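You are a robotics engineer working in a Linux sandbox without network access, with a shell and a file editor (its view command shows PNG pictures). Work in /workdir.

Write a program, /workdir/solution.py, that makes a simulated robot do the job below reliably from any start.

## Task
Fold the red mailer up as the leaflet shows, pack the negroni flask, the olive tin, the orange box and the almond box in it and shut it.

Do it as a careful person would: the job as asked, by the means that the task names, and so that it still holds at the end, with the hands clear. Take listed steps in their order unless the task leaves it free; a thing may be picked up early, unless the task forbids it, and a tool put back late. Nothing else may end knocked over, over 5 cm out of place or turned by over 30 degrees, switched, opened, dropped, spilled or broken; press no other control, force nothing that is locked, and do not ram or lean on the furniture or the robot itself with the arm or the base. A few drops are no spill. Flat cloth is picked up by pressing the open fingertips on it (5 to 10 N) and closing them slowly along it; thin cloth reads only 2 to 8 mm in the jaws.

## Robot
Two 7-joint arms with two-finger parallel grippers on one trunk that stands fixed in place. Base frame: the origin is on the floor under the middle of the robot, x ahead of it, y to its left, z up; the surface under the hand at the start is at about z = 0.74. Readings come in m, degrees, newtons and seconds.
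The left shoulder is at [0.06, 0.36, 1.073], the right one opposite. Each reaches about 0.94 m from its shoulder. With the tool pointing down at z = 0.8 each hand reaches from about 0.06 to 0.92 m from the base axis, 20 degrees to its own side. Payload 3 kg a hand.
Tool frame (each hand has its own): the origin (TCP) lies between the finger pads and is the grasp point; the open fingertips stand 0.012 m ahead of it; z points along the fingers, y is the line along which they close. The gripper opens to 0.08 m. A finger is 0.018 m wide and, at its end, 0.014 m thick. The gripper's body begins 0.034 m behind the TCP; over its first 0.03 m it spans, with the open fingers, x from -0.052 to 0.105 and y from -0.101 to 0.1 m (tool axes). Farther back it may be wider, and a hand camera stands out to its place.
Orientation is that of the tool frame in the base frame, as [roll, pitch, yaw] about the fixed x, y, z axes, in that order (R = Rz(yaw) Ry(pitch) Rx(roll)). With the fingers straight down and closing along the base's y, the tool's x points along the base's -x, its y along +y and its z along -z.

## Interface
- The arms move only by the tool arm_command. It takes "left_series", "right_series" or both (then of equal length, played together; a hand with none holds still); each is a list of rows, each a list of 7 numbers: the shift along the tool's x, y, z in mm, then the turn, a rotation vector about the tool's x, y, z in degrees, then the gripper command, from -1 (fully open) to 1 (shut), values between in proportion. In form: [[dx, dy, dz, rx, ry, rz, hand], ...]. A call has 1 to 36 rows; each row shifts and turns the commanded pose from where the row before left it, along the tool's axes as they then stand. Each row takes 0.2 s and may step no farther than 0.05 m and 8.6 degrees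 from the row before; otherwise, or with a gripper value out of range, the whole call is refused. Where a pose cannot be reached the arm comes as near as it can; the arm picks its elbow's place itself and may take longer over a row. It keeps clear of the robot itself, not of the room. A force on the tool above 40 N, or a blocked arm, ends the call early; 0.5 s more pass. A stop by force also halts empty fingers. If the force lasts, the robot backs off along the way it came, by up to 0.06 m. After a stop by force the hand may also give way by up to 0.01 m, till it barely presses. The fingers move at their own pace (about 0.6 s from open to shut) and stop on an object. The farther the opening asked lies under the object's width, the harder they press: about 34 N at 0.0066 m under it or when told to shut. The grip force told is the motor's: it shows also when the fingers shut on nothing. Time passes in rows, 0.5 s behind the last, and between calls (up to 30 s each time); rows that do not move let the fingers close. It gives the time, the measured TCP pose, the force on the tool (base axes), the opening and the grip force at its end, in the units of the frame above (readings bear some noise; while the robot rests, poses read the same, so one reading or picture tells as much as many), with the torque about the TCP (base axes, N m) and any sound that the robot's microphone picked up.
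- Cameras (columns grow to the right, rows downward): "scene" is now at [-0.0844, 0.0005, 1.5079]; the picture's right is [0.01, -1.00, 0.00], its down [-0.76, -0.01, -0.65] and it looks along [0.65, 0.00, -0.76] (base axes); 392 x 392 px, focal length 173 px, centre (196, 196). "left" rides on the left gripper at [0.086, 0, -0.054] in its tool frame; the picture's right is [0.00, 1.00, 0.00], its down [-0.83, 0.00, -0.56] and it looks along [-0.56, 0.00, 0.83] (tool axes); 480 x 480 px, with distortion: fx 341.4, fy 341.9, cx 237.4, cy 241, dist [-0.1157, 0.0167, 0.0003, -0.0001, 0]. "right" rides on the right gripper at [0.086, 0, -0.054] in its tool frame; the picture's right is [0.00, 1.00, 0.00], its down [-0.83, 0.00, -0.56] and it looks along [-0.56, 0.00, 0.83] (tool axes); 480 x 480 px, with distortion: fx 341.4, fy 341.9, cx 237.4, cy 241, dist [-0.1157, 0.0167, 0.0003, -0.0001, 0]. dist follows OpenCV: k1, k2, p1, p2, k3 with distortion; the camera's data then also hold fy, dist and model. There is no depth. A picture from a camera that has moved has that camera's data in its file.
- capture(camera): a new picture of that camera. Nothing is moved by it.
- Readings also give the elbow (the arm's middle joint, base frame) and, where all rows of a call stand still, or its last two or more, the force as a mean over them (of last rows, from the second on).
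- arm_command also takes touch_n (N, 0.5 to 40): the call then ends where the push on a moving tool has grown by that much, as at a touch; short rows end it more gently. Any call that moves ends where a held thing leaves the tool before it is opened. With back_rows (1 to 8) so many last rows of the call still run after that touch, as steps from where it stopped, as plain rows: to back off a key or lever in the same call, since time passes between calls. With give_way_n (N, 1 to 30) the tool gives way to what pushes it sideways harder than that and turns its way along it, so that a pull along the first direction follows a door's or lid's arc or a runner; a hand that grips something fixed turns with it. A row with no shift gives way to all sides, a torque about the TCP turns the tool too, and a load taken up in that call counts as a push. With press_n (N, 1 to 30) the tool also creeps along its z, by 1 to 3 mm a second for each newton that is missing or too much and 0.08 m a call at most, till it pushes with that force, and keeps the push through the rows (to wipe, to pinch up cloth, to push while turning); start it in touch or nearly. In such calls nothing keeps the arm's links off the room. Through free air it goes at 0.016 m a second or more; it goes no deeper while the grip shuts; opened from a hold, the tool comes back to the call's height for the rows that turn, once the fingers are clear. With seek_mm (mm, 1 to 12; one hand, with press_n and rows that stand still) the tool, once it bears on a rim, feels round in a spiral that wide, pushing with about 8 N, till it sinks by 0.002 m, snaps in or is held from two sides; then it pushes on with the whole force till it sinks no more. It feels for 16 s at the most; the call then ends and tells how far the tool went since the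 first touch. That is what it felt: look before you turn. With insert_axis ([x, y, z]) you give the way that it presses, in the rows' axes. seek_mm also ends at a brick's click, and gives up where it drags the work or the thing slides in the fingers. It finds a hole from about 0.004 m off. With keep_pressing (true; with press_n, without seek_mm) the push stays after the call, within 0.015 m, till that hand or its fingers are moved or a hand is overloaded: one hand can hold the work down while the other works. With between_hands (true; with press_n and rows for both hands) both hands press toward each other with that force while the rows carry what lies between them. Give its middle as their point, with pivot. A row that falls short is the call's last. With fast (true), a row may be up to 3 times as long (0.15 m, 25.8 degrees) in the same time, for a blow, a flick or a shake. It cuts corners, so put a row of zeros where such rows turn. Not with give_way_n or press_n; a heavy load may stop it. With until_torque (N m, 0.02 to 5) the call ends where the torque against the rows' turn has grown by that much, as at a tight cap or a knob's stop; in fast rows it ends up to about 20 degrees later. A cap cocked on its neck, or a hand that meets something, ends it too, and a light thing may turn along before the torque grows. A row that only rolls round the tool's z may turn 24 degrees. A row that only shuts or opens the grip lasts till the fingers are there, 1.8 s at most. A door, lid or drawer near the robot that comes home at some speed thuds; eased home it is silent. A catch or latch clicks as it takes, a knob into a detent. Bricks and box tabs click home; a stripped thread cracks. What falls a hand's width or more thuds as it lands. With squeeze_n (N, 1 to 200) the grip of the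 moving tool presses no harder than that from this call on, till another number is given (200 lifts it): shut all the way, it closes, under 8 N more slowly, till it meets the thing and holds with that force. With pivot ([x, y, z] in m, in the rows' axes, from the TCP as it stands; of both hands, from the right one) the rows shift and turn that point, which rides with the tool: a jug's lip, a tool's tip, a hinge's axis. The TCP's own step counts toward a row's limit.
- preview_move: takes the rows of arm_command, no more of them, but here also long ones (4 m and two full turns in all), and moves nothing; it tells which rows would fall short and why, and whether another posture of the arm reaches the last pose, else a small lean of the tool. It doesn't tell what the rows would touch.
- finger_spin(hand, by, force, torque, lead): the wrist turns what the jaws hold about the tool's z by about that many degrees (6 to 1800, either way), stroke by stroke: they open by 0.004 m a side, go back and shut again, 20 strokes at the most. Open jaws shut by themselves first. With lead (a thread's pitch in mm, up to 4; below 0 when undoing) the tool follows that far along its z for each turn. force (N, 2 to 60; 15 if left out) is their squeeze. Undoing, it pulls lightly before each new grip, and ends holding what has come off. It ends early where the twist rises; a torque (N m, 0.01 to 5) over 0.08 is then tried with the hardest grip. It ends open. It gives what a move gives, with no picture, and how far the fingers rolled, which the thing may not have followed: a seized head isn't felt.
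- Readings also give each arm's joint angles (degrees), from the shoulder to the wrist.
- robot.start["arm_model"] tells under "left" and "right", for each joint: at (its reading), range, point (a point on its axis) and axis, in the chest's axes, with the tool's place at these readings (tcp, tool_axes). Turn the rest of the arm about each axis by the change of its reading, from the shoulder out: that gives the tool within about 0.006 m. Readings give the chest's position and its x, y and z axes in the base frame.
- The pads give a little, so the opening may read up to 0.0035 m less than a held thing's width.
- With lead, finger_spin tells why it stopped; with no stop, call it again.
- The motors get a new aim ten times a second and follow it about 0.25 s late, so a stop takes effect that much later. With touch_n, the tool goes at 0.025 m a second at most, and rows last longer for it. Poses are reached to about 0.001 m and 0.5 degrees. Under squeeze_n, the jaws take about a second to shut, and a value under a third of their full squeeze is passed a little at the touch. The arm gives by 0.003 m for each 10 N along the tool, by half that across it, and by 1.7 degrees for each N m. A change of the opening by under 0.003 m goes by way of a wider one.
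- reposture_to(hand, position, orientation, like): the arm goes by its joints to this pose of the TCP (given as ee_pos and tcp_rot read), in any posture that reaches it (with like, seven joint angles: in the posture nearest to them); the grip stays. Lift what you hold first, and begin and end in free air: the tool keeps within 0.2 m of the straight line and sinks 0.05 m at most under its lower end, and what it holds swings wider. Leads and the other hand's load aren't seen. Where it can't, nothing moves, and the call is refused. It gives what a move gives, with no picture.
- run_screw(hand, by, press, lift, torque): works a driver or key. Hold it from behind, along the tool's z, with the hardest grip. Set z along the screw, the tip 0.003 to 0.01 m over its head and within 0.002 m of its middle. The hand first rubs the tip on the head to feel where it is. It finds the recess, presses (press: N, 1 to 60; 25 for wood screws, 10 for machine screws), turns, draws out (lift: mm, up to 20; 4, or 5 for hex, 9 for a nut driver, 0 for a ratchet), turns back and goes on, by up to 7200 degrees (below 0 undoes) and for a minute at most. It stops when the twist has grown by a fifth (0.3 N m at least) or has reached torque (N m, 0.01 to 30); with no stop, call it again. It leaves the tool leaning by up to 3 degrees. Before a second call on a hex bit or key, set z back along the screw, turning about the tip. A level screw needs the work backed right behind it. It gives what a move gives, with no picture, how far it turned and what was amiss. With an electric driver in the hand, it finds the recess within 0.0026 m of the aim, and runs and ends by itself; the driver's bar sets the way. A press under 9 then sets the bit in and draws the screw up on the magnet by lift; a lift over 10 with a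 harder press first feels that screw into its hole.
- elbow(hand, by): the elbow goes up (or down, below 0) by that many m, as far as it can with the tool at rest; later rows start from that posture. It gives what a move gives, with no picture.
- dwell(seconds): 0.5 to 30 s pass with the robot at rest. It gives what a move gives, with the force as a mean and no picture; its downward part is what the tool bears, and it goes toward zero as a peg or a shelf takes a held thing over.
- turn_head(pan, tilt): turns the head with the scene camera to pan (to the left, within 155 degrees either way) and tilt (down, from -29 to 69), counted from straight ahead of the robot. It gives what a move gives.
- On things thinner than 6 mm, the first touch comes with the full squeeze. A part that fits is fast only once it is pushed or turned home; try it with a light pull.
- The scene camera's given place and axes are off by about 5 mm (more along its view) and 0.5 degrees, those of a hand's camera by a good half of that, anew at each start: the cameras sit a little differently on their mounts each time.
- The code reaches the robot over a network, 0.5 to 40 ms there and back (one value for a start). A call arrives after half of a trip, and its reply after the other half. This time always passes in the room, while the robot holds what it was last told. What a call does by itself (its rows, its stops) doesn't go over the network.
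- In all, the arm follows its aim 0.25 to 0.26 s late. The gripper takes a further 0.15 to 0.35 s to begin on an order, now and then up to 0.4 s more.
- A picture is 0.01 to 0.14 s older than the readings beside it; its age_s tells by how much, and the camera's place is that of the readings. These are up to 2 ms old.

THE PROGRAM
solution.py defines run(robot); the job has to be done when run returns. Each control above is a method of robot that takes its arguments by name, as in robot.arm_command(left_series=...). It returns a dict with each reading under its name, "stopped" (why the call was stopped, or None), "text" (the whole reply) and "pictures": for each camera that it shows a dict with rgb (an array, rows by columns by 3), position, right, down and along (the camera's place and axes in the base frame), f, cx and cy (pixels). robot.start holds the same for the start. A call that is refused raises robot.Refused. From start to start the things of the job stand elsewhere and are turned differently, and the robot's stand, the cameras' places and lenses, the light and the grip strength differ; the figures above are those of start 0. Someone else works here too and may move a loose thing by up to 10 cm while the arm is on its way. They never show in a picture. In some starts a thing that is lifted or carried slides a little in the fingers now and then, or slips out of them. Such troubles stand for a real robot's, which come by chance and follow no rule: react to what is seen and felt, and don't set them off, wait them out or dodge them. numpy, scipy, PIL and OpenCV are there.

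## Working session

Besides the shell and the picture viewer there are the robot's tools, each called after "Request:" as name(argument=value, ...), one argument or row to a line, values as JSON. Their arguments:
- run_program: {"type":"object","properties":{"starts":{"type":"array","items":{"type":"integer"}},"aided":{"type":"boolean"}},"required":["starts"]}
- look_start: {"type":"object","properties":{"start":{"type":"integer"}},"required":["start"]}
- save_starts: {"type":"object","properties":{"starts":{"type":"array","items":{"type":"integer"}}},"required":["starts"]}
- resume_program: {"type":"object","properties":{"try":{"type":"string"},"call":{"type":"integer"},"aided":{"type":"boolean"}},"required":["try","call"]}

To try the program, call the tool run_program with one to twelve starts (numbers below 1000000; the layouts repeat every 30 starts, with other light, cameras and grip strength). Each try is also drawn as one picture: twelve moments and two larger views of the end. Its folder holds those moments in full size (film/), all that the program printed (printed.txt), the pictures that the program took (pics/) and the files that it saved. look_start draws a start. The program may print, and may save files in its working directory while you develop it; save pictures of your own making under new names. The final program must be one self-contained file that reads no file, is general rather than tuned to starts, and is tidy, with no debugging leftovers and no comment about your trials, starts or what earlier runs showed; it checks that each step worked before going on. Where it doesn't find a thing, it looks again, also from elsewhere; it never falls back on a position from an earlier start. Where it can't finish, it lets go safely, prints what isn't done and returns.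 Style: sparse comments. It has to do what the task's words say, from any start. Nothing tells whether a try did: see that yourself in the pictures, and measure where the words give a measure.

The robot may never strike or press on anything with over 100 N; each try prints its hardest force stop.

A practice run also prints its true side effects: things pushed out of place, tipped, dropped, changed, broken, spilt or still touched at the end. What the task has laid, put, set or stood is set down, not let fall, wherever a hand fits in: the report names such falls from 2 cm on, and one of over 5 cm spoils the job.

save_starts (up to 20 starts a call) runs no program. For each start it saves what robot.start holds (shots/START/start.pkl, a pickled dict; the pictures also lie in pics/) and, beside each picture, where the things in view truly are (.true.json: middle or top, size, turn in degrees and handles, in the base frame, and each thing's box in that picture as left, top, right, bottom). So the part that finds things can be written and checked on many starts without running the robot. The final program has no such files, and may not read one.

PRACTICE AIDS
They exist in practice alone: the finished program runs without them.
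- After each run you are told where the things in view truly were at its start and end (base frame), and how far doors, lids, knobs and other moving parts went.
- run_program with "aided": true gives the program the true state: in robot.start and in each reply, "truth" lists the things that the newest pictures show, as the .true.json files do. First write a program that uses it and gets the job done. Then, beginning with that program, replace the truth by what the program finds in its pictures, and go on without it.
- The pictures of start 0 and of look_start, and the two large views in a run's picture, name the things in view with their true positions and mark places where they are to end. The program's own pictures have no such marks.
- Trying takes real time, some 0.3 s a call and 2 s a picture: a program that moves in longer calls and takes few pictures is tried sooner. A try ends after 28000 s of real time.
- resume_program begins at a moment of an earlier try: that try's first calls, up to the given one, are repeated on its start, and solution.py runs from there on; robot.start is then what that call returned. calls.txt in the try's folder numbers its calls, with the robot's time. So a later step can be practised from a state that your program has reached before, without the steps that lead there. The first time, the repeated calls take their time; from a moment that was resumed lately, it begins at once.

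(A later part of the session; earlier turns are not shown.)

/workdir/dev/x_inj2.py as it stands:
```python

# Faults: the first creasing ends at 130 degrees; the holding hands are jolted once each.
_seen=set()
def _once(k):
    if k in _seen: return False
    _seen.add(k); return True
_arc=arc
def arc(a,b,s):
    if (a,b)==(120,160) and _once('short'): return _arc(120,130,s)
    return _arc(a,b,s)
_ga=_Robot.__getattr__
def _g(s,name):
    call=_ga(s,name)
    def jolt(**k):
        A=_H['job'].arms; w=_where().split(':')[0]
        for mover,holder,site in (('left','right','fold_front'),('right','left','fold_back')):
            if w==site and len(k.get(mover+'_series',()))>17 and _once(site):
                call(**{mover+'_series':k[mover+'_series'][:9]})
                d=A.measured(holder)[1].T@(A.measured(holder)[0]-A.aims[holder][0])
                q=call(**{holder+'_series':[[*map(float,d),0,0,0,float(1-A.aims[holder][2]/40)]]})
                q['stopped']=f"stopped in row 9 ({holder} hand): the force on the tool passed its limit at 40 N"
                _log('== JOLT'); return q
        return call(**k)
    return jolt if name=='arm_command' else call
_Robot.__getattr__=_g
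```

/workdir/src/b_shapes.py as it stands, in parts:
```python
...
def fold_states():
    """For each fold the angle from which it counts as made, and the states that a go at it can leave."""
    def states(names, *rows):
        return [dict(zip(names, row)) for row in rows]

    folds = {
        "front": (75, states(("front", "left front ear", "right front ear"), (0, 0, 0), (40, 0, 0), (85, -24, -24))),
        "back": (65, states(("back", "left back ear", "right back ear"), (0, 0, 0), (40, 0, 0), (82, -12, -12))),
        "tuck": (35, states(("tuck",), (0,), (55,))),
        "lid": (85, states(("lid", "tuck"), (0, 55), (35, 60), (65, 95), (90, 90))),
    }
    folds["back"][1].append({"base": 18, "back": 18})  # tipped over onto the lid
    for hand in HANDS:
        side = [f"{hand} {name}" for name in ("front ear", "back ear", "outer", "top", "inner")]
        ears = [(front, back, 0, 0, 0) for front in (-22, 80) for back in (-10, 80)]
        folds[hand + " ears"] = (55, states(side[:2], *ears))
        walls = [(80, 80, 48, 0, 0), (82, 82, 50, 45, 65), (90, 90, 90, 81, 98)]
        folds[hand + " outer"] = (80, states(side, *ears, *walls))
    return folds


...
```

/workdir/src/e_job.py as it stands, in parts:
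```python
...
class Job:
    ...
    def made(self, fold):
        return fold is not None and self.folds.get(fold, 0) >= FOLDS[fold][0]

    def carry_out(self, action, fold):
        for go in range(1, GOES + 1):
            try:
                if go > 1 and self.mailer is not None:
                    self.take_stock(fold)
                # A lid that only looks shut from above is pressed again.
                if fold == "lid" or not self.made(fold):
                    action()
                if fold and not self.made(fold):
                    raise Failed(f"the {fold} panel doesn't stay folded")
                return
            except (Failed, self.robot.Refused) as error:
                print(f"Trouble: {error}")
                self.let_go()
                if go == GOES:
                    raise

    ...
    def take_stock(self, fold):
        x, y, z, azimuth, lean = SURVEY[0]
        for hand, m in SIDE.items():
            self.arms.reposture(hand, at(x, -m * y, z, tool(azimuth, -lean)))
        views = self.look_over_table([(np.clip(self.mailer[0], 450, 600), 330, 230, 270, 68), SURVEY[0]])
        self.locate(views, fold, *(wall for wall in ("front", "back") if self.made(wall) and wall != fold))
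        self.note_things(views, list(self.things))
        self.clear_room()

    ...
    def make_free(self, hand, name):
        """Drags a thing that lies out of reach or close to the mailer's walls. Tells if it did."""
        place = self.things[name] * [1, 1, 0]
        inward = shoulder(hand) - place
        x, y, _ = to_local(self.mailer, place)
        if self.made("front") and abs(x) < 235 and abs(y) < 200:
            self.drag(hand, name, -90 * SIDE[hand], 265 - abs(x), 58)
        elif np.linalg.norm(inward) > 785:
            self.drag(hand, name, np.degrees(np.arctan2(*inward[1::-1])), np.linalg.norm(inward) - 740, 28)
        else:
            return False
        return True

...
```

```bash
cd /workdir; for s in 172 167 241; do echo "--- $s"; awk '/STEP 2/{p=1} p' runs/118_start$s/trace.txt | grep -v "slide\|look_at_blank\|FIT\|look_over\|rise\|FIND" | cut -c1-210 | head -62; done
```

```text
--- 172
== STEP 2 fold the front wall call 61 real 74s robot 81s
79 fold_front:1110 L[431 55 215]F[1 1 0]w0 box[392 -78 1]+178t0 
80 fold_front:1110 R[430 -275 215]F[0 0 1]w0 box[392 -78 1]+178t0 
81 fold_front:1119 L[102 -140 60]F[-1 0 0]w0 R[-22 44 63]F[0 -1 2]w80 box[-1 -1 1]-0t0 
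82 hold_flat:1093<fold_front:1120 R[-18 21 15]F[0 0 1]w80 box[-1 -1 1]-0t0 
83 hold_flat:1094<fold_front:1120 R[-21 22 8]F[0 1 0]w80 box[-1 -1 0]-0t0 
84 hold_flat:1095<fold_front:1120 R[-21 22 8]F[4 0 15]w80 box[-1 -1 0]-0t0 
85 hold_flat:1096<fold_front:1120 R[-21 22 8]F[4 1 15]w80 box[-1 -1 0]-0t0 
86 hold_flat:1096<fold_front:1120 R[-21 22 8]F[2 0 18]w80 box[-1 -1 0]-0t0 
87 fold_front:1121 L[98 -121 -20]F[1 -5 0]w0 R[-21 22 8]F[1 1 18]w80 box[-1 -1 0]-0t0 
88 fold_front:1122 L[84 -105 32]F[9 -4 -1]w0 R[-25 24 8]F[-6 3 16]w79 box[-8 2 1]-3t1 fw=49 
89 fold_front:1122 L[83 -105 33]F[3 -3 -2]w0 R[-23 23 9]F[-2 2 5]w80 box[-9 5 3]-3t2 fw=45 
== JOLT
90 fold_front:1122 L[83 -104 32]F[1 -1 -4]w0 R[-23 23 8]F[-4 3 21]w80 box[-9 5 1]-3t1 
91 fold_front:1122 L[69 -43 42]F[2 -3 -1]w0 R[-24 24 8]F[-6 3 18]w79 box[-13 7 0]-5t0 fw=122 rfe=3 
92 fold_front:1123 L[70 -36 37]F[2 -4 0]w0 R[-24 24 8]F[-5 3 18]w79 box[-12 7 0]-5t0 fw=132 
93 fold_front:1124 L[70 -36 37]F[3 -4 1]w0 R[-24 24 8]F[-6 4 19]w79 box[-12 7 0]-5t0 
94 fold_front:1125 L[69 -86 45]F[0 0 1]w0 R[-23 24 8]F[-4 4 20]w79 box[-12 7 0]-5t0 fw=75 rfe=1 
95 ease_off:1100<fold_front:1126 R[-22 25 11]F[1 0 0]w80 box[-11 7 1]-5t0 
96 ease_off:1101<fold_front:1126 R[-24 25 32]F[0 0 0]w80 box[-11 7 1]-5t0 
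97 fold_front:1127 L[100 -109 135]F[0 0 1]w36 R[-61 200 190]F[0 -1 0]w0 box[-11 7 1]-5t0 
98 fold_front:1129 L[-25 -62 151]F[-1 0 0]w36 box[-11 7 1]-5t0 
 LOC 100 front [62, 66, 81] n=2 err[-1. -0.1]-0.4 f=78 lfe=-23 rfe=-13
== STEP 3 fold the back wall call 100 real 142s robot 143s
101 pinch_front:1138 L[-25 -76 80]F[1 1 0]w40 box[-1 0 1]-0t0 
102 pinch_front:1139 L[-26 -65 27]F[1 0 0]w40 box[-1 0 1]-0t0 
103 pinch_front:1140 L[-26 -65 26]F[0 0 0]w3 box[-1 -1 0]-0t0 
104 pinch_front:1141 L[-25 -60 26]F[0 -1 1]w3 box[-1 -1 1]+1t0 fw=90 
105 get_under_tuck:1175 R[-58 239 159]F[0 1 0]w0 box[0 -1 1]+1t0 
106 carry:1161 L[-25 -60 28]F[0 0 0]w3 box[0 -1 2]+1t1 
107 carry:1163 L[-14 -299 28]F[1 0 0]w3 box[4 -238 2]+7t1 
108 carry:1169 L[-25 -60 27]F[0 1 0]w3 box[0 0 1]+0t0 
109 get_under_tuck:1183 L[-25 -86 134]F[0 0 -1]w3 R[-42 305 57]F[0 0 1]w0 box[1 -11 104]+0t10 fw=37 
110 get_under_tuck:1185 box[1 -10 104]+0t10 
111 get_under_tuck:1187 R[-41 256 54]F[0 1 0]w0 box[1 -11 102]+0t12 
112 get_under_tuck:1189 L[-27 -63 39]F[0 0 0]w3 box[-2 -2 8]+0t4 fw=83 
113 get_under_tuck:1190 L[-23 -62 28]F[1 -1 0]w3 box[3 -2 1]+0t0 fw=89 
114 unpinch:1151 L[-23 -62 27]F[-1 0 0]w54 box[3 -2 1]+0t0 fw=74 
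115 unpinch:1153 L[-24 -70 88]F[0 -1 0]w54 box[3 -2 1]+0t0 
116 fold_back:1206 L[-149 -24 87]F[0 1 0]w30 box[3 -2 1]+0t0 
117 hold_flat:1093<fold_back:1207 L[-150 -22 16]F[-1 -1 1]w30 box[3 -2 1]+0t0 
118 hold_flat:1094<fold_back:1207 L[-153 -21 8]F[0 -1 0]w30 box[3 -2 0]+0t0 
119 hold_flat:1095<fold_back:1207 L[-153 -21 8]F[3 -2 13]w30 box[3 -2 1]+0t0 
120 hold_flat:1096<fold_back:1207 L[-153 -21 8]F[5 -2 19]w30 box[3 -2 1]+0t0 
121 hold_flat:1096<fold_back:1207 L[-153 -21 7]F[6 -4 22]w30 box[3 -2 1]+0t0 
122 fold_back:1212 L[-153 -21 7]F[6 -3 21]w30 R[-39 229 109]F[-1 0 0]w0 box[3 -2 1]+0t0 
123 fold_back:1213 L[-153 -21 7]F[5 -3 22]w30 R[-41 110 199]F[1 0 0]w0 box[3 -2 1]+0t0 
124 fold_back:1214 L[-153 -21 7]F[4 0 21]w30 R[-31 97 110]F[1 0 0]w0 box[3 -2 1]+0t0 
125 fold_back:1215 L[-153 -21 7]F[5 -1 22]w30 R[-29 43 58]F[1 0 0]w0 box[2 -2 1]+0t0 
126 fold_back:1215 L[-154 -21 8]F[2 -1 4]w30 box[2 -2 1]+0t0 
== JOLT
127 fold_back:1215 L[-154 -21 7]F[-4 1 16]w30 box[2 -2 1]+0t0 
128 fold_back:1215 L[-154 -21 7]F[-3 1 18]w30 box[2 -2 1]+0t0 
129 fold_back:1215 L[-154 -21 7]F[0 1 22]w30 box[2 -2 1]+0t0 
130 fold_back:1215 L[-154 -21 7]F[0 1 23]w30 R[-29 18 33]F[-1 0 0]w0 box[2 -2 1]+0t0 
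== LET GO Failed('the finger has missed the back wall')
132 release:800 L[579 170 7]F[0 1 3]w61 box[423 150 1]-180t0 
133 let_go:810 L[617 170 66]F[0 0 0]w62 R[454 108 109]F[0 0 1]w0 box[423 150 1]-180t0 
136 take_stock:817 L[520 300 364]F[0 1 0]w62 box[423 150 1]-180t0 
137 take_stock:817 R[520 -300 365]F[-1 0 0]w0 box[423 150 1]-180t0 
 LOC 143 back [78, 78, 45, 79] n=2 err[-0.7 2. ]-0.4 f=84 b=0 lbe=0 rbe=0
144 pinch_front:1138 L[-25 -68 84]F[0 -1 0]w40 box[-1 2 1]-0t0 
--- 167
== STEP 2 fold the front wall call 35 real 48s robot 50s
85 fold_front:1110 L[527 141 215]F[0 0 0]w0 box[528 32 1]-180t0 
86 fold_front:1110 R[527 -189 215]F[0 0 0]w0 box[528 32 1]-180t0 
87 fold_front:1119 L[78 -141 61]F[0 0 0]w0 R[-24 47 61]F[1 0 -1]w80 box[-1 -1 1]-0t0 
88 hold_flat:1093<fold_front:1120 R[-21 20 14]F[1 0 0]w80 box[-1 -1 1]-0t0 
89 hold_flat:1094<fold_front:1120 R[-19 22 8]F[-1 -1 3]w80 box[-1 -1 0]-0t0 
90 hold_flat:1095<fold_front:1120 R[-19 22 8]F[5 2 15]w80 box[-1 -1 0]-0t0 
91 hold_flat:1096<fold_front:1120 R[-19 22 8]F[5 2 18]w80 box[-1 -1 0]-0t0 
92 fold_front:1121 L[78 -121 -21]F[1 -5 -1]w0 R[-20 23 8]F[4 2 16]w80 box[-1 0 0]-0t0 
93 fold_front:1122 L[75 -105 31]F[2 -4 -2]w0 R[-21 23 8]F[0 3 15]w80 box[-3 1 1]-0t0 fw=46 
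94 fold_front:1122 L[75 -104 31]F[1 -3 0]w0 R[-20 25 9]F[-2 3 5]w80 box[-2 3 1]+1t1 fw=42 
== JOLT
95 fold_front:1122 R[-20 24 8]F[3 5 14]w80 box[-2 3 1]+1t1 
96 fold_front:1122 L[75 -104 31]F[0 -2 -3]w0 R[-21 24 8]F[2 6 14]w80 box[-2 3 1]+1t1 
97 fold_front:1122 L[75 -104 31]F[1 -2 -3]w0 R[-21 24 8]F[3 6 17]w80 box[-2 3 1]+1t0 
98 fold_front:1122 L[69 -45 46]F[-1 -4 3]w0 R[-21 24 8]F[1 4 16]w80 box[-2 3 0]+1t0 fw=112 
99 fold_front:1123 L[68 -38 41]F[-1 -2 4]w0 R[-21 24 8]F[1 5 16]w80 box[-2 3 0]+1t0 fw=122 
100 fold_front:1124 L[68 -38 41]F[-2 -2 4]w0 R[-21 24 8]F[1 4 15]w80 box[-2 3 0]+1t0 
101 fold_front:1125 L[70 -86 48]F[0 1 0]w0 R[-21 23 8]F[1 5 16]w80 box[-2 3 0]+1t0 fw=70 
102 ease_off:1100<fold_front:1126 R[-20 23 12]F[0 -1 0]w80 box[-1 3 0]+1t0 
103 ease_off:1101<fold_front:1126 R[-20 25 31]F[0 1 0]w80 box[-1 3 0]+1t0 
104 fold_front:1127 L[76 -109 135]F[0 1 0]w36 R[-60 199 190]F[0 1 -1]w0 box[-1 3 0]+1t0 
105 fold_front:1129 L[-25 -62 150]F[1 0 1]w36 box[-1 3 0]+1t0 
 LOC 107 front [74, 78, 97] n=2 err[-0.5 -0.5]-0.6 f=73 lfe=-1 rfe=-5
== LET GO Failed("the front panel doesn't stay folded")
109 release:800 L[552 93 151]F[-1 0 -1]w68 box[528 28 0]-179t0 
110 let_go:810 L[551 93 229]F[0 0 0]w68 R[589 -168 270]F[0 0 -1]w0 box[528 28 0]-179t0 
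113 take_stock:817 L[520 301 365]F[-1 0 0]w68 box[528 28 0]-179t0 
114 take_stock:817 R[520 -300 365]F[0 1 0]w0 box[528 28 0]-179t0 
 LOC 120 front [87, 87, 93] n=2 err[-0.9 0.9]-0.4 f=77 lfe=-3 rfe=-3
== STEP 3 fold the back wall call 120 real 184s robot 180s
121 pinch_front:1138 L[-26 -76 82]F[1 0 1]w40 box[-1 1 0]-0t0 
122 pinch_front:1139 L[-25 -65 26]F[0 1 0]w40 box[-1 1 0]-0t0 
123 pinch_front:1140 L[-25 -65 27]F[0 0 1]w2 box[-1 0 0]-0t0 fw=76 
124 pinch_front:1141 L[-24 -60 28]F[1 0 4]w2 box[-1 -1 1]+1t0 fw=90 
125 get_under_tuck:1175 R[-61 239 160]F[0 0 0]w0 box[-1 -1 0]+1t0 
126 carry:1161 L[-23 -60 28]F[-1 0 0]w2 box[-1 -1 1]+1t0 
127 carry:1163 L[-28 -179 29]F[0 0 0]w2 box[-4 -121 1]-1t1 
128 carry:1169 L[-24 -59 27]F[-1 0 2]w2 box[0 0 1]+0t0 
129 get_under_tuck:1183 L[-24 -84 135]F[0 0 0]w2 R[-41 305 55]F[0 0 -1]w0 box[0 -9 101]+0t14 fw=34 
130 get_under_tuck:1185 box[0 -9 101]+0t14 
131 get_under_tuck:1187 R[-39 257 55]F[0 1 1]w0 box[0 -9 101]+0t14 
132 get_under_tuck:1189 L[-24 -63 39]F[0 0 0]w2 box[0 -2 8]+0t4 fw=83 
133 get_under_tuck:1190 L[-24 -60 29]F[0 0 0]w2 box[1 -1 1]+0t0 fw=90 
134 unpinch:1151 L[-24 -60 28]F[0 -1 -1]w55 box[1 0 1]+0t0 fw=70 
135 unpinch:1153 L[-22 -68 88]F[-1 0 0]w55 box[1 0 1]+0t0 
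136 fold_back:1206 L[-153 -21 90]F[0 0 1]w30 box[1 0 1]+0t0 
137 hold_flat:1093<fold_back:1207 L[-151 -22 14]F[0 1 -1]w30 box[1 0 1]+0t0 
138 hold_flat:1094<fold_back:1207 L[-150 -23 8]F[0 0 0]w30 box[1 0 1]+0t0 
139 hold_flat:1095<fold_back:1207 L[-153 -22 8]F[4 -1 11]w30 box[-1 0 1]+0t0 
140 hold_flat:1096<fold_back:1207 L[-153 -22 8]F[6 -3 18]w30 box[-1 0 1]+0t0 
141 hold_flat:1096<fold_back:1207 L[-153 -22 8]F[6 -3 18]w30 box[-1 0 1]+0t0 
142 fold_back:1212 L[-153 -22 8]F[6 -3 18]w30 R[-40 228 109]F[0 0 0]w0 box[-1 0 1]+0t0 
143 fold_back:1213 L[-153 -22 8]F[6 -2 19]w30 R[-40 108 198]F[0 0 0]w0 box[-1 0 1]+0t0 
144 fold_back:1214 L[-153 -22 8]F[5 -2 18]w30 R[-30 98 109]F[0 0 1]w0 box[-1 0 1]+0t0 
145 fold_back:1215 L[-153 -22 8]F[3 -1 17]w30 R[-31 44 60]F[-1 0 0]w0 box[-1 0 1]+0t0 
146 fold_back:1215 L[-153 -22 8]F[0 0 1]w30 box[-1 0 1]+0t0 
== JOLT
147 fold_back:1215 L[-153 -22 7]F[3 -2 16]w30 box[-1 0 1]+0t0 
148 fold_back:1215 L[-153 -22 8]F[4 -2 16]w30 box[-1 0 1]+0t0 
149 fold_back:1215 L[-153 -22 8]F[5 -2 19]w30 box[-1 0 1]+0t0 
150 fold_back:1215 L[-153 -22 8]F[4 -1 20]w30 R[-30 16 33]F[0 0 1]w0 box[-1 0 1]+0t0 
--- 241
== STEP 2 fold the front wall call 61 real 70s robot 76s
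95 fold_front:1110 L[430 55 215]F[0 0 -1]w0 box[388 -71 1]-179t0 
96 fold_front:1110 R[430 -275 215]F[-1 0 1]w0 box[388 -71 1]-179t0 
97 fold_front:1119 L[89 -141 60]F[0 0 0]w0 R[-25 45 63]F[0 0 0]w80 box[-1 -1 1]+0t0 
98 hold_flat:1093<fold_front:1120 R[-21 22 14]F[0 0 0]w80 box[-1 -1 1]+0t0 
99 hold_flat:1094<fold_front:1120 R[-20 22 8]F[2 -1 3]w80 box[-1 -1 0]+0t0 
100 hold_flat:1095<fold_front:1120 R[-20 22 8]F[6 1 18]w80 box[-1 -1 0]+0t0 
101 fold_front:1121 L[89 -122 -21]F[0 -3 -1]w0 R[-21 22 8]F[5 1 20]w80 box[-1 -1 0]+0t0 
102 fold_front:1122 L[79 -107 31]F[3 -4 -1]w0 R[-23 24 8]F[-1 4 16]w80 box[-4 1 0]+0t0 fw=46 
103 fold_front:1122 R[-22 24 8]F[-2 3 5]w80 box[-4 4 1]+1t1 fw=41 
== JOLT
104 fold_front:1122 L[78 -104 31]F[1 -3 -4]w0 R[-22 24 8]F[-3 6 16]w80 box[-4 4 1]+1t0 
105 fold_front:1122 L[78 -104 32]F[1 -2 -3]w0 R[-22 24 8]F[-2 6 19]w80 box[-3 4 0]+1t0 fw=43 
106 fold_front:1122 L[70 -42 44]F[0 -2 2]w0 R[-22 24 8]F[0 6 20]w80 box[-3 4 0]+1t0 fw=115 
107 fold_front:1123 L[69 -35 39]F[-1 -2 3]w0 R[-21 24 8]F[0 5 20]w80 box[-3 3 0]+1t0 fw=125 
108 fold_front:1124 L[69 -35 39]F[-1 -2 3]w0 R[-21 24 8]F[-1 5 19]w80 box[-3 3 0]+1t0 
109 fold_front:1125 L[70 -85 46]F[-1 -1 0]w0 R[-21 24 8]F[-1 5 20]w80 box[-3 3 0]+1t0 fw=72 
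110 ease_off:1100<fold_front:1126 R[-20 24 11]F[-1 0 1]w80 box[-2 3 0]+1t0 
111 ease_off:1101<fold_front:1126 R[-21 23 32]F[0 -1 0]w80 box[-2 3 0]+1t0 
112 fold_front:1127 L[88 -112 133]F[0 0 0]w36 R[-62 201 191]F[0 0 -1]w0 box[-2 3 0]+1t0 
113 fold_front:1129 L[-25 -62 150]F[0 0 0]w36 box[-2 3 0]+1t0 
 LOC 115 front [63, 67, 86] n=2 err[-1.4 -1.4]-0.2 f=74 lfe=-1 rfe=-2
== LET GO Failed("the front panel doesn't stay folded")
117 release:800 L[411 -10 150]F[0 1 0]w68 box[389 -75 0]-178t0 
118 let_go:810 L[413 -10 229]F[-1 -1 0]w68 R[450 -271 271]F[0 0 0]w0 box[389 -75 0]-178t0 
121 take_stock:817 L[520 300 365]F[1 1 0]w68 box[389 -75 0]-178t0 
122 take_stock:817 R[520 -300 365]F[0 0 0]w0 box[389 -75 0]-178t0 
 LOC 128 front [84, 87, 92] n=2 err[-1.3 -0.5]-0.0 f=74 lfe=-3 rfe=-5
129 fold_front:1110 L[430 55 215]F[-1 0 -1]w0 box[389 -75 0]-178t0 
130 fold_front:1110 R[430 -275 215]F[0 0 -1]w0 box[389 -75 0]-178t0 
131 fold_front:1119 L[88 -140 60]F[0 0 0]w0 R[-28 42 59]F[0 0 0]w80 box[-1 0 0]-0t0 
132 hold_flat:1093<fold_front:1120 R[-18 23 15]F[0 0 0]w80 box[-1 0 0]-0t0 
133 hold_flat:1094<fold_front:1120 R[-19 23 9]F[1 1 0]w80 box[-1 0 0]-0t0 
134 hold_flat:1095<fold_front:1120 R[-19 23 8]F[2 0 10]w80 box[-1 0 0]-0t0 
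135 hold_flat:1096<fold_front:1120 R[-19 23 8]F[5 1 18]w80 box[-1 0 0]-0t0 
136 fold_front:1121 L[88 -121 -21]F[0 1 0]w0 R[-20 23 8]F[5 0 18]w80 box[-1 0 0]-0t0 
137 fold_front:1122 L[71 -44 44]F[1 -1 2]w0 R[-20 23 8]F[4 1 18]w80 box[-1 0 0]-0t0 fw=119 
138 fold_front:1123 L[70 -23 25]F[1 -7 16]w0 R[-20 24 8]F[3 2 17]w80 box[-2 1 0]-0t0 fw=150 lfe=-35 rfe=-35 
139 fold_front:1124 L[70 -21 22]F[0 -3 8]w0 R[-20 24 8]F[3 3 18]w80 box[-2 1 0]-0t0 fw=154 lfe=-55 rfe=-55 
140 fold_front:1125 L[71 -86 47]F[0 0 -1]w0 R[-20 24 8]F[3 2 16]w80 box[-2 1 0]-0t0 fw=86 lfe=-26 rfe=-26 
141 ease_off:1100<fold_front:1126 R[-20 26 12]F[0 0 1]w80 box[-2 1 0]-0t0 
142 ease_off:1101<fold_front:1126 R[-21 23 33]F[1 -1 0]w80 box[-2 1 0]-0t0 
143 fold_front:1127 L[88 -111 136]F[1 1 0]w36 R[-61 200 190]F[0 1 0]w0 box[-2 1 0]-0t0 
144 fold_front:1129 L[-25 -62 150]F[-1 0 -1]w36 box[-2 1 0]-0t0 
 LOC 146 front [62, 65, 86] n=2 err[-2. -1.3]-0.5 f=90 lfe=-24 rfe=-26
== STEP 3 fold the back wall call 146 real 215s robot 215s
147 pinch_front:1138 L[-24 -66 82]F[1 -1 0]w40 box[-2 -1 0]-0t0 
148 pinch_front:1139 L[-27 -59 27]F[1 0 0]w40 box[-2 -1 0]-0t0 
149 pinch_front:1140 L[-27 -59 27]F[-1 0 0]w3 box[-2 4 1]+1t0 fw=82 
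150 pinch_front:1141 L[-25 -59 27]F[1 0 0]w3 box[-1 0 1]+1t0 fw=90 
151 get_under_tuck:1175 R[-58 239 161]F[0 0 1]w0 box[-1 1 1]+1t0 
152 carry:1161 L[-25 -59 29]F[0 1 0]w3 box[-1 1 2]+1t0 
153 carry:1163 L[-73 -285 29]F[1 0 0]w3 box[-47 -227 2]-2t1 
154 carry:1169 L[-25 -59 28]F[0 0 0]w3 box[-1 0 1]+0t1 
155 get_under_tuck:1183 L[-26 -86 134]F[-1 -1 -1]w3 R[-41 305 55]F[1 0 1]w0 box[-1 -10 110]+0t4 fw=43 
156 get_under_tuck:1185 box[-1 -10 110]+0t4 
157 get_under_tuck:1187 R[-40 256 54]F[0 0 1]w0 box[-1 -9 110]+0t4 
158 get_under_tuck:1189 L[-25 -62 41]F[0 0 0]w3 box[0 -2 23]+0t9 fw=95 
159 get_under_tuck:1190 L[-25 -60 30]F[0 0 -1]w3 box[0 -2 13]+0t10 bw=3 fw=100 
160 unpinch:1151 L[-25 -60 30]F[0 0 0]w55 box[0 -3 12]+0t11 fw=86 
161 unpinch:1153 L[-26 -68 90]F[0 -1 0]w55 box[0 -4 11]+0t11 
162 fold_back:1206 L[-150 -21 90]F[0 0 0]w30 box[1 -6 11]+0t11 lfe=-22 
```

```bash
cd /workdir; grep -h "LOC [0-9]* front" runs/0[89]*/trace.txt runs/1*/trace.txt | grep -o " f=[0-9-]*" | sort | uniq -c; grep -l "LOC [0-9]* front.* f=\(6\|7\|8[0-4]\)" runs/0[89]*/trace.txt runs/1*/trace.txt
```

```text
      1  f=27
      1  f=5
      1  f=73
      2  f=74
      2  f=77
      1  f=78
      1  f=86
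      2  f=87
     16  f=88
     20  f=89
      4  f=90
      1  f=91
runs/101_start172/trace.txt
runs/118_start167/trace.txt
runs/118_start172/trace.txt
runs/118_start241/trace.txt
```

```bash
cd /workdir; for f in runs/09[0-9]*/trace.txt runs/1*/trace.txt; do l=$(grep "ease_off.*<fold_front" $f | head -1 | grep -o "box.*"); x=$(grep -m1 "fold_front.* L\[[0-9]* -1[34][0-9] \(5\|6\)" $f | grep -o "L\[[0-9]*"); [ -n "$l" ] && echo "$(dirname $f | cut -d/ -f2) $x $l"; done | column -c 200
```

```text
bash: column: command not found
```

```bash
cd /workdir; for f in runs/0[6-9][0-9]*/trace.txt runs/1*/trace.txt; do l=$(grep "ease_off.*<fold_front" $f | head -1 | grep -o "box.*"); x=$(grep -m1 "fold_front.* L\[[0-9]* -1[34][0-9] \(5\|6\)" $f | grep -o "L\[[0-9]*"); [ -n "$l" ] && echo "$(dirname $f | cut -d/ -f2) $x $l"; done | paste - - - -
```

```text
069_start11 L[70 box[0 -1 0]+0t0 	075_start11 L[68 box[-2 0 0]+0t0 	076_start0 L[72 box[-1 0 0]+0t0 	076_start11 L[67 box[-2 0 0]+0t0 
076_start17 L[65 box[-1 0 0]+0t0 	076_start3 L[65 box[-3 0 0]+1t0 	076_start8 L[67 box[-2 1 0]+0t0 	081_start0 L[87 box[-3 1 0]+1t0 
081_start17 L[68 box[-1 0 0]+1t0 	081_start26 L[75 box[-2 0 0]+1t0 	081_start8 L[69 box[-2 -1 0]+0t0 	082_start26 L[80 box[-2 0 0]+1t0 
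082_start8 L[68 box[0 1 0]+1t0 	083_start1 L[74 box[0 -1 1]-0t0 	083_start2 L[78 box[-2 1 0]+1t0 	083_start22 L[75 box[-1 -1 0]+0t0 
083_start26 L[82 box[-2 1 0]+1t0 	083_start4 L[78 box[0 -1 0]+1t0 	083_start7 L[68 box[0 0 0]+1t0 	084_start116 L[73 box[0 0 0]+1t0 
084_start124 L[72 box[-1 -1 1]-0t0 	084_start125 L[73 box[-1 -1 1]+0t0 	084_start126 L[66 box[0 1 0]+0t0 	085_start121 L[77 box[1 0 0]+0t0 
085_start129 L[68 box[-3 2 0]-0t0 	086_start112 L[78 box[1 0 1]-0t0 	086_start116 L[74 box[-3 3 0]+0t0 	086_start126 L[69 box[-1 0 0]+0t0 
087_start125 L[77 box[-2 1 0]+0t0 	087_start137 L[76 box[-2 0 0]-0t0 	088_start112 L[86 box[1 0 0]+0t0 	088_start116 L[84 box[-1 1 0]+0t0 
088_start125 L[81 box[-1 -1 0]+0t0 	088_start137 L[76 box[-2 0 0]+0t0 	089_start116 L[85 box[0 1 0]-0t0 	089_start125 L[80 box[-1 0 0]+0t0 
089_start137 L[79 box[-2 0 0]+0t0 	089_start5 L[80 box[-2 2 0]+1t0 	089_start9 L[84 box[0 0 0]+0t0 	090_start10 L[73 box[-1 3 0]-0t0 
090_start12 L[78 box[-1 1 0]+0t0 	090_start13 L[74 box[-2 1 0]+0t0 	090_start14 L[76 box[0 0 0]+0t0 	090_start15 L[97 box[-10 7 0]-5t0 
091_start136 L[91 box[-1 0 0]+0t0 	091_start138 L[87 box[-3 -1 0]+0t0 	091_start139 L[88 box[-3 1 1]-0t0 	091_start140 L[79 box[-3 0 1]-0t0 
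091_start141 L[76 box[-1 0 0]+1t0 	091_start142 L[80 box[0 0 1]+0t0 	091_start143 L[79 box[0 -1 1]-0t0 	091_start144 L[75 box[-1 -1 0]-0t0 
092_start145 L[78 box[-1 -1 1]+0t0 	092_start146 L[88 box[-1 0 0]+0t0 	093_start147 L[76 box[-1 -1 0]-0t0 	093_start148 L[74 box[-1 0 1]+0t0 
094_start149 L[93 box[2 0 0]+1t0 	094_start154 L[90 box[0 -3 0]+0t0 	095_start149 L[94 box[-1 2 1]-0t0 	095_start156 L[77 box[0 0 1]+1t0 
096_start149 L[93 box[-4 2 1]-0t0 	096_start158 L[73 box[-2 1 0]-0t0 	097_start149 L[91 box[-2 0 0]-0t0 	097_start170 L[80 box[-2 1 1]+1t0 
098_start145 L[86 box[-1 0 0]-0t0 	098_start146 L[88 box[-1 1 1]+1t0 	098_start150 L[88 box[-3 3 1]+0t0 	098_start151 L[83 box[-2 0 0]+0t0 
098_start152 L[88 box[-2 0 0]+0t0 	098_start153 L[76 box[-1 1 0]-0t0 	099_start145 L[72 box[-1 0 0]+0t0 	099_start151 L[81 box[-1 -1 0]+1t0 
100_start155 L[76 box[-2 -1 0]+0t0 	100_start157 L[74 box[-1 0 0]+1t0 	100_start159 L[75 box[-2 0 0]+1t0 	100_start161 L[81 box[-2 2 0]-0t0 
101_start166 L[92 box[-2 1 0]-0t0 	101_start167 L[72 box[-1 0 0]+1t0 	101_start168 L[92 box[-2 2 0]+0t0 	101_start169 L[94 box[-1 0 0]+0t0 
101_start171 L[72 box[-2 1 0]+0t0 	102_start169 L[87 box[-2 0 0]-0t0 	102_start172 L[102 box[-10 8 0]-6t0 	102_start173 L[77 box[-1 1 0]+0t0 
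102_start174 L[74 box[-1 0 0]+0t0 	103_start169 L[83 box[-4 -1 0]+0t0 	103_start172 L[99 box[-10 7 0]-5t0 	103_start173 L[77 box[-1 1 0]+0t0 
103_start174 L[80 box[-1 1 0]+1t0 	105_start211 L[97 box[-9 4 0]-4t0 	105_start212 L[91 box[-2 2 0]+0t0 	105_start213 L[77 box[-1 0 0]+0t0 
108_start211 L[91 box[-3 1 0]+0t0 	108_start222 L[77 box[0 -1 0]+0t0 	108_start225 L[90 box[-1 -1 0]+1t0 	118_start167 L[78 box[-1 3 0]+1t0 
118_start172 L[102 box[-11 7 1]-5t0 	118_start241 L[89 box[-2 3 0]+1t0 		
```

```bash
cd /workdir; python3 - <<'E'
import re
p='src/e_job.py'; s=open(p).read()
s=s.replace('''    def carry_out(self, action, fold):''','''    def stands(self, wall):
        return self.folds.get(wall, 0) > 60

    def carry_out(self, action, fold):''')
s=s.replace('''                # A lid that only looks shut from above is pressed again.
                if fold == "lid" or not self.made(fold):''','''                # These two can look right from afar and still need pressing home.
                if fold in ("front", "lid") or not self.made(fold):''')
s=s.replace('if self.made(wall) and wall != fold','if self.stands(wall) and wall != fold')
s=s.replace('if self.made("front") and abs(x) < 235','if self.stands("front") and abs(x) < 235')
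open(p,'w').write(s)
p='src/b_shapes.py'; s=open(p).read()
s=s.replace('"front": (75, ','"front": (82, ')
open(p,'w').write(s)
E
grep -n "made(\|stands(" src/*.py; EXP=dev/x_inj2.py SCENE=0 dev/b 3
```

```text
src/e_job.py:109:    def made(self, fold):
src/e_job.py:112:    def stands(self, wall):
src/e_job.py:121:                if fold in ("front", "lid") or not self.made(fold):
src/e_job.py:123:                if fold and not self.made(fold):
src/e_job.py:160:        self.locate(views, fold, *(wall for wall in ("front", "back") if self.stands(wall) and wall != fold))
src/e_job.py:263:        if self.stands("front") and abs(x) < 235 and abs(y) < 200:
```

Request:
run_program(
  starts=[172,167,241],
  aided=true,
)

```text
start 172: the program ran to its end; ended at 282 s after 192 calls; force stops 0; side effects: none; picture: runs/119_start172/film.png
truly, at the start (base frame, m): red mailer middle [0.557, -0.022, 0.741], turned -168.0 degrees; negroni flask middle [0.416, 0.326, 0.749], turned 128.0 degrees; red mailer inside top [0.558, -0.026, 0.743], turned -168.0 degrees; olive tin middle [0.64, 0.281, 0.749], turned -6.0 degrees; orange box middle [0.397, -0.212, 0.749], turned 54.0 degrees; almond box middle [0.386, -0.331, 0.75], turned 0.0 degrees; red mailer tuck flap middle [0.612, -0.275, 0.741], turned to -0.0 degrees (shut 90.0, open 0.0); red mailer lid middle [0.594, -0.194, 0.741], turned to -0.0 degrees (shut 90.0, open 0.0); red mailer right lid wing middle [0.488, -0.218, 0.741], turned to 0.0 degrees (shut 90.0, open 0.0); red mailer left lid wing middle [0.7, -0.172, 0.741], turned to 0.0 degrees (shut 90.0, open 0.0); red mailer back wall middle [0.576, -0.109, 0.741], turned to -0.0 degrees (shut 90.0, open 0.0); red mailer left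 front ear middle [0.657, 0.089, 0.741], turned to -0.0 degrees (shut 90.0, open 0.0); red mailer right back ear middle [0.457, -0.133, 0.741], turned to 0.0 degrees (shut 90.0, open 0.0); red mailer left back ear middle [0.694, -0.082, 0.741], turned to 0.0 degrees (shut 90.0, open 0.0); red mailer front wall middle [0.538, 0.064, 0.741], turned to 0.0 degrees (shut 90.0, open 0.0); red mailer left outer wall middle [0.682, 0.005, 0.741], turned to -0.0 degrees (shut 90.0, open 0.0)
truly, at the end (base frame, m): red mailer middle [0.429, 0.164, 0.742], turned 179.0 degrees; negroni flask middle [0.542, 0.456, 0.749], turned 180.0 degrees; red mailer inside top [0.429, 0.16, 0.743], turned 179.0 degrees; olive tin middle [0.413, 0.455, 0.749], turned 0.0 degrees; orange box middle [0.423, -0.455, 0.749], turned 0.0 degrees; almond box middle [0.543, -0.455, 0.75], turned 0.0 degrees; red mailer left front ear middle [0.549, 0.234, 0.769], turned to -25.6 degrees (shut 90.0, open 0.0); red mailer left lid wing middle [0.536, 0.09, 0.859], turned to -1.1 degrees (shut 90.0, open 0.0); red mailer front wall middle [0.43, 0.226, 0.771], turned to 84.5 degrees (shut 90.0, open 0.0); red mailer tuck flap middle [0.427, 0.085, 0.94], turned to 0.8 degrees (shut 90.0, open 0.0); red mailer left outer wall middle [0.557, 0.161, 0.742], turned to -0.2 degrees (shut 90.0, open 0.0); red mailer left wall top middle [0.59, 0.16, 0.742], turned to 0.2 degrees (shut 90.0, open 0.0); red mailer lid middle [0.427, 0.093, 0.857], turned to 0.4 degrees (shut 90.0, open 0.0); red mailer left back ear middle [0.548, 0.095, 0.769], turned to -10.4 degrees (shut 90.0, open 0.0); red mailer left inner wall middle [0.622, 0.16, 0.742], turned to 0.1 degrees (shut 90.0, open 0.0); red mailer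 back wall middle [0.427, 0.102, 0.771], turned to 83.8 degrees (shut 90.0, open 0.0)
truly, parts that move: red mailer tuck flap turns from 90 (shut) to 0 (open) degrees: -0 at the start, -0 to 3.9 on the way, 0.8 at the end; red mailer lid turns from 90 (shut) to 0 (open) degrees: -0 at the start, -1.9 to 13.6 on the way, 0.4 at the end; red mailer right lid wing turns from 90 (shut) to 0 (open) degrees: 0 at the start, 0 to 0.2 on the way, 0.2 at the end; red mailer left lid wing turns from 90 (shut) to 0 (open) degrees: 0 at the start, -8.5 to 0.4 on the way, -1.1 at the end; red mailer back wall turns from 90 (shut) to 0 (open) degrees: -0 at the start, -0.2 to 149.4 on the way, 83.8 at the end; red mailer left front ear turns from 90 (shut) to 0 (open) degrees: -0 at the start, -61 to 0.1 on the way, -25.6 at the end; red mailer right back ear turns from 90 (shut) to 0 (open) degrees: 0 at the start, -29 to 0.1 on the way, -29 at the end; red mailer left back ear turns from 90 (shut) to 0 (open) degrees: 0 at the start, -29 to 0.5 on the way, -10.4 at the end
Trouble: the front panel doesn't stay folded

start 167: the program ran to its end; ended at 353 s after 213 calls; force stops 0; side effects: none; picture: runs/119_start167/film.png
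truly, at the start (base frame, m): red mailer middle [0.614, -0.158, 0.741], turned -89.0 degrees; negroni flask middle [0.583, 0.148, 0.749], turned 19.0 degrees; red mailer inside top [0.618, -0.158, 0.743], turned -89.0 degrees; olive tin middle [0.763, 0.081, 0.749], turned 68.0 degrees; orange box middle [0.796, -0.448, 0.749], turned -156.0 degrees; almond box middle [0.692, -0.44, 0.75], turned 15.0 degrees; red mailer right front ear middle [0.53, -0.281, 0.741], turned to -0.0 degrees (shut 90.0, open 0.0); red mailer right wall top middle [0.618, -0.319, 0.741], turned to 0.0 degrees (shut 90.0, open 0.0); red mailer right inner wall middle [0.618, -0.351, 0.741], turned to 0.0 degrees (shut 90.0, open 0.0); red mailer right outer wall middle [0.617, -0.286, 0.741], turned to -0.0 degrees (shut 90.0, open 0.0); red mailer front wall middle [0.526, -0.16, 0.741], turned to 0.0 degrees (shut 90.0, open 0.0); red mailer left inner wall middle [0.61, 0.035, 0.741], turned to 0.0 degrees (shut 90.0, open 0.0); red mailer left wall top middle [0.611, 0.003, 0.741], turned to 0.0 degrees (shut 90.0, open 0.0); red mailer left outer wall middle [0.612, -0.03, 0.741], turned to -0.0 degrees (shut 90.0, open 0.0); red mailer left front ear middle [0.525, -0.039, 0.741], turned to -0.0 degrees (shut 90.0, open 0.0); red mailer right back ear middle [0.704, -0.277, 0.741], turned to 0.0 degrees (shut 90.0, open 0.0)
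truly, at the end (base frame, m): red mailer middle [0.572, 0.287, 0.742], turned 161.0 degrees; negroni flask middle [0.552, 0.455, 0.749], turned 1.0 degrees; red mailer inside top [0.571, 0.283, 0.743], turned 161.0 degrees; olive tin middle [0.688, 0.453, 0.749], turned -180.0 degrees; red mailer left front ear middle [0.708, 0.318, 0.768], turned to -27.9 degrees (shut 90.0, open 0.0); red mailer tuck flap middle [0.541, 0.198, 0.938], turned to -11.4 degrees (shut 90.0, open 0.0); red mailer left lid wing middle [0.65, 0.178, 0.858], turned to -0.7 degrees (shut 90.0, open 0.0); red mailer front wall middle [0.593, 0.345, 0.771], turned to 84.5 degrees (shut 90.0, open 0.0); red mailer left outer wall middle [0.693, 0.244, 0.742], turned to -0.1 degrees (shut 90.0, open 0.0); red mailer left wall top middle [0.724, 0.234, 0.742], turned to 0.1 degrees (shut 90.0, open 0.0); red mailer lid middle [0.547, 0.215, 0.857], turned to 0.1 degrees (shut 90.0, open 0.0); red mailer left inner wall middle [0.755, 0.223, 0.742], turned to -0.0 degrees (shut 90.0, open 0.0); red mailer left back ear middle [0.664, 0.183, 0.769], turned to -9.5 degrees (shut 90.0, open 0.0); red mailer back wall middle [0.551, 0.227, 0.771], turned to 81.3 degrees (shut 90.0, open 0.0); red mailer right front ear middle [0.486, 0.396, 0.768], turned to -29.7 degrees (shut 90.0, open 0.0); red mailer right lid wing middle [0.444, 0.251, 0.858], turned to 0.2 degrees (shut 90.0, open 0.0)
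truly, parts that move: red mailer right front ear turns from 90 (shut) to 0 (open) degrees: -0 at the start, -60.3 to 0.1 on the way, -29.7 at the end; red mailer right wall top turns from 90 (shut) to 0 (open) degrees: 0 at the start, 0 to 0.4 on the way, 0.4 at the end; red mailer right inner wall turns from 90 (shut) to 0 (open) degrees: 0 at the start, 0 to 0 on the way, -0 at the end; red mailer right outer wall turns from 90 (shut) to 0 (open) degrees: -0 at the start, -0.6 to -0 on the way, 0 at the end; red mailer front wall turns from 90 (shut) to 0 (open) degrees: 0 at the start, 0 to 156 on the way, 84.5 at the end; red mailer left inner wall turns from 90 (shut) to 0 (open) degrees: 0 at the start, 0 to 1 on the way, -0 at the end; red mailer left wall top turns from 90 (shut) to 0 (open) degrees: 0 at the start, -0.4 to 2.8 on the way, 0.1 at the end; red mailer left outer wall turns from 90 (shut) to 0 (open) degrees: -0 at the start, -2.1 to 0.5 on the way, -0.1 at the end
Trouble: the front panel doesn't stay folded
Trouble: the back panel doesn't stay folded

start 241: the program ran to its end; ended at 275 s after 183 calls; force stops 0; side effects: none; picture: runs/119_start241/film.png
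truly, at the start (base frame, m): red mailer middle [0.524, 0.119, 0.741], turned -124.0 degrees; negroni flask middle [0.482, 0.385, 0.749], turned 120.0 degrees; red mailer inside top [0.527, 0.117, 0.743], turned -124.0 degrees; olive tin middle [0.627, 0.371, 0.749], turned 56.0 degrees; orange box middle [0.628, -0.357, 0.749], turned -168.0 degrees; almond box middle [0.502, -0.233, 0.75], turned 27.0 degrees; red mailer left front ear middle [0.518, 0.268, 0.741], turned to -0.0 degrees (shut 90.0, open 0.0); red mailer left outer wall middle [0.595, 0.226, 0.741], turned to -0.0 degrees (shut 90.0, open 0.0); red mailer left wall top middle [0.613, 0.253, 0.741], turned to 0.0 degrees (shut 90.0, open 0.0); red mailer left inner wall middle [0.631, 0.28, 0.741], turned to 0.0 degrees (shut 90.0, open 0.0); red mailer front wall middle [0.45, 0.168, 0.741], turned to 0.0 degrees (shut 90.0, open 0.0); red mailer right lid wing middle [0.61, -0.069, 0.741], turned to 0.0 degrees (shut 90.0, open 0.0); red mailer right back ear middle [0.529, -0.03, 0.741], turned to 0.0 degrees (shut 90.0, open 0.0); red mailer right inner wall middle [0.416, -0.041, 0.741], turned to 0.0 degrees (shut 90.0, open 0.0); red mailer left back ear middle [0.663, 0.171, 0.741], turned to 0.0 degrees (shut 90.0, open 0.0); red mailer right wall top middle [0.434, -0.014, 0.741], turned to 0.0 degrees (shut 90.0, open 0.0)
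truly, at the end (base frame, m): red mailer middle [0.427, 0.177, 0.742], turned 177.0 degrees; negroni flask middle [0.542, 0.455, 0.749], turned 180.0 degrees; red mailer inside top [0.426, 0.173, 0.743], turned 177.0 degrees; olive tin middle [0.67, 0.456, 0.749], turned 1.0 degrees; orange box middle [0.545, -0.455, 0.749], turned -180.0 degrees; almond box middle [0.423, -0.456, 0.75], turned 0.0 degrees; red mailer left front ear middle [0.549, 0.243, 0.769], turned to -28.0 degrees (shut 90.0, open 0.0); red mailer left lid wing middle [0.53, 0.091, 0.857], turned to -1.3 degrees (shut 90.0, open 0.0); red mailer front wall middle [0.43, 0.238, 0.771], turned to 85.4 degrees (shut 90.0, open 0.0); red mailer tuck flap middle [0.421, 0.084, 0.938], turned to 0.7 degrees (shut 90.0, open 0.0); red mailer left outer wall middle [0.554, 0.169, 0.742], turned to -0.1 degrees (shut 90.0, open 0.0); red mailer left wall top middle [0.587, 0.167, 0.742], turned to 0.1 degrees (shut 90.0, open 0.0); red mailer lid middle [0.422, 0.098, 0.856], turned to 0.5 degrees (shut 90.0, open 0.0); red mailer left back ear middle [0.543, 0.103, 0.769], turned to -6.7 degrees (shut 90.0, open 0.0); red mailer left inner wall middle [0.619, 0.165, 0.742], turned to 0.1 degrees (shut 90.0, open 0.0); red mailer back wall middle [0.423, 0.113, 0.771], turned to 79.7 degrees (shut 90.0, open 0.0)
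truly, parts that move: red mailer left front ear turns from 90 (shut) to 0 (open) degrees: -0 at the start, -64 to 0.1 on the way, -28 at the end; red mailer left outer wall turns from 90 (shut) to 0 (open) degrees: -0 at the start, -1.9 to 1.4 on the way, -0.1 at the end; red mailer left wall top turns from 90 (shut) to 0 (open) degrees: 0 at the start, 0 to 2 on the way, 0.1 at the end; red mailer left inner wall turns from 90 (shut) to 0 (open) degrees: 0 at the start, 0 to 1 on the way, 0.1 at the end; red mailer front wall turns from 90 (shut) to 0 (open) degrees: 0 at the start, 0 to 156.7 on the way, 85.4 at the end; red mailer right lid wing turns from 90 (shut) to 0 (open) degrees: 0 at the start, 0 to 0.4 on the way, 0.4 at the end; red mailer right back ear turns from 90 (shut) to 0 (open) degrees: 0 at the start, -21.5 to 0.1 on the way, -21.5 at the end; red mailer right inner wall turns from 90 (shut) to 0 (open) degrees: 0 at the start, 0 to 0 on the way, -0 at the end
Trouble: the front panel doesn't stay folded
```

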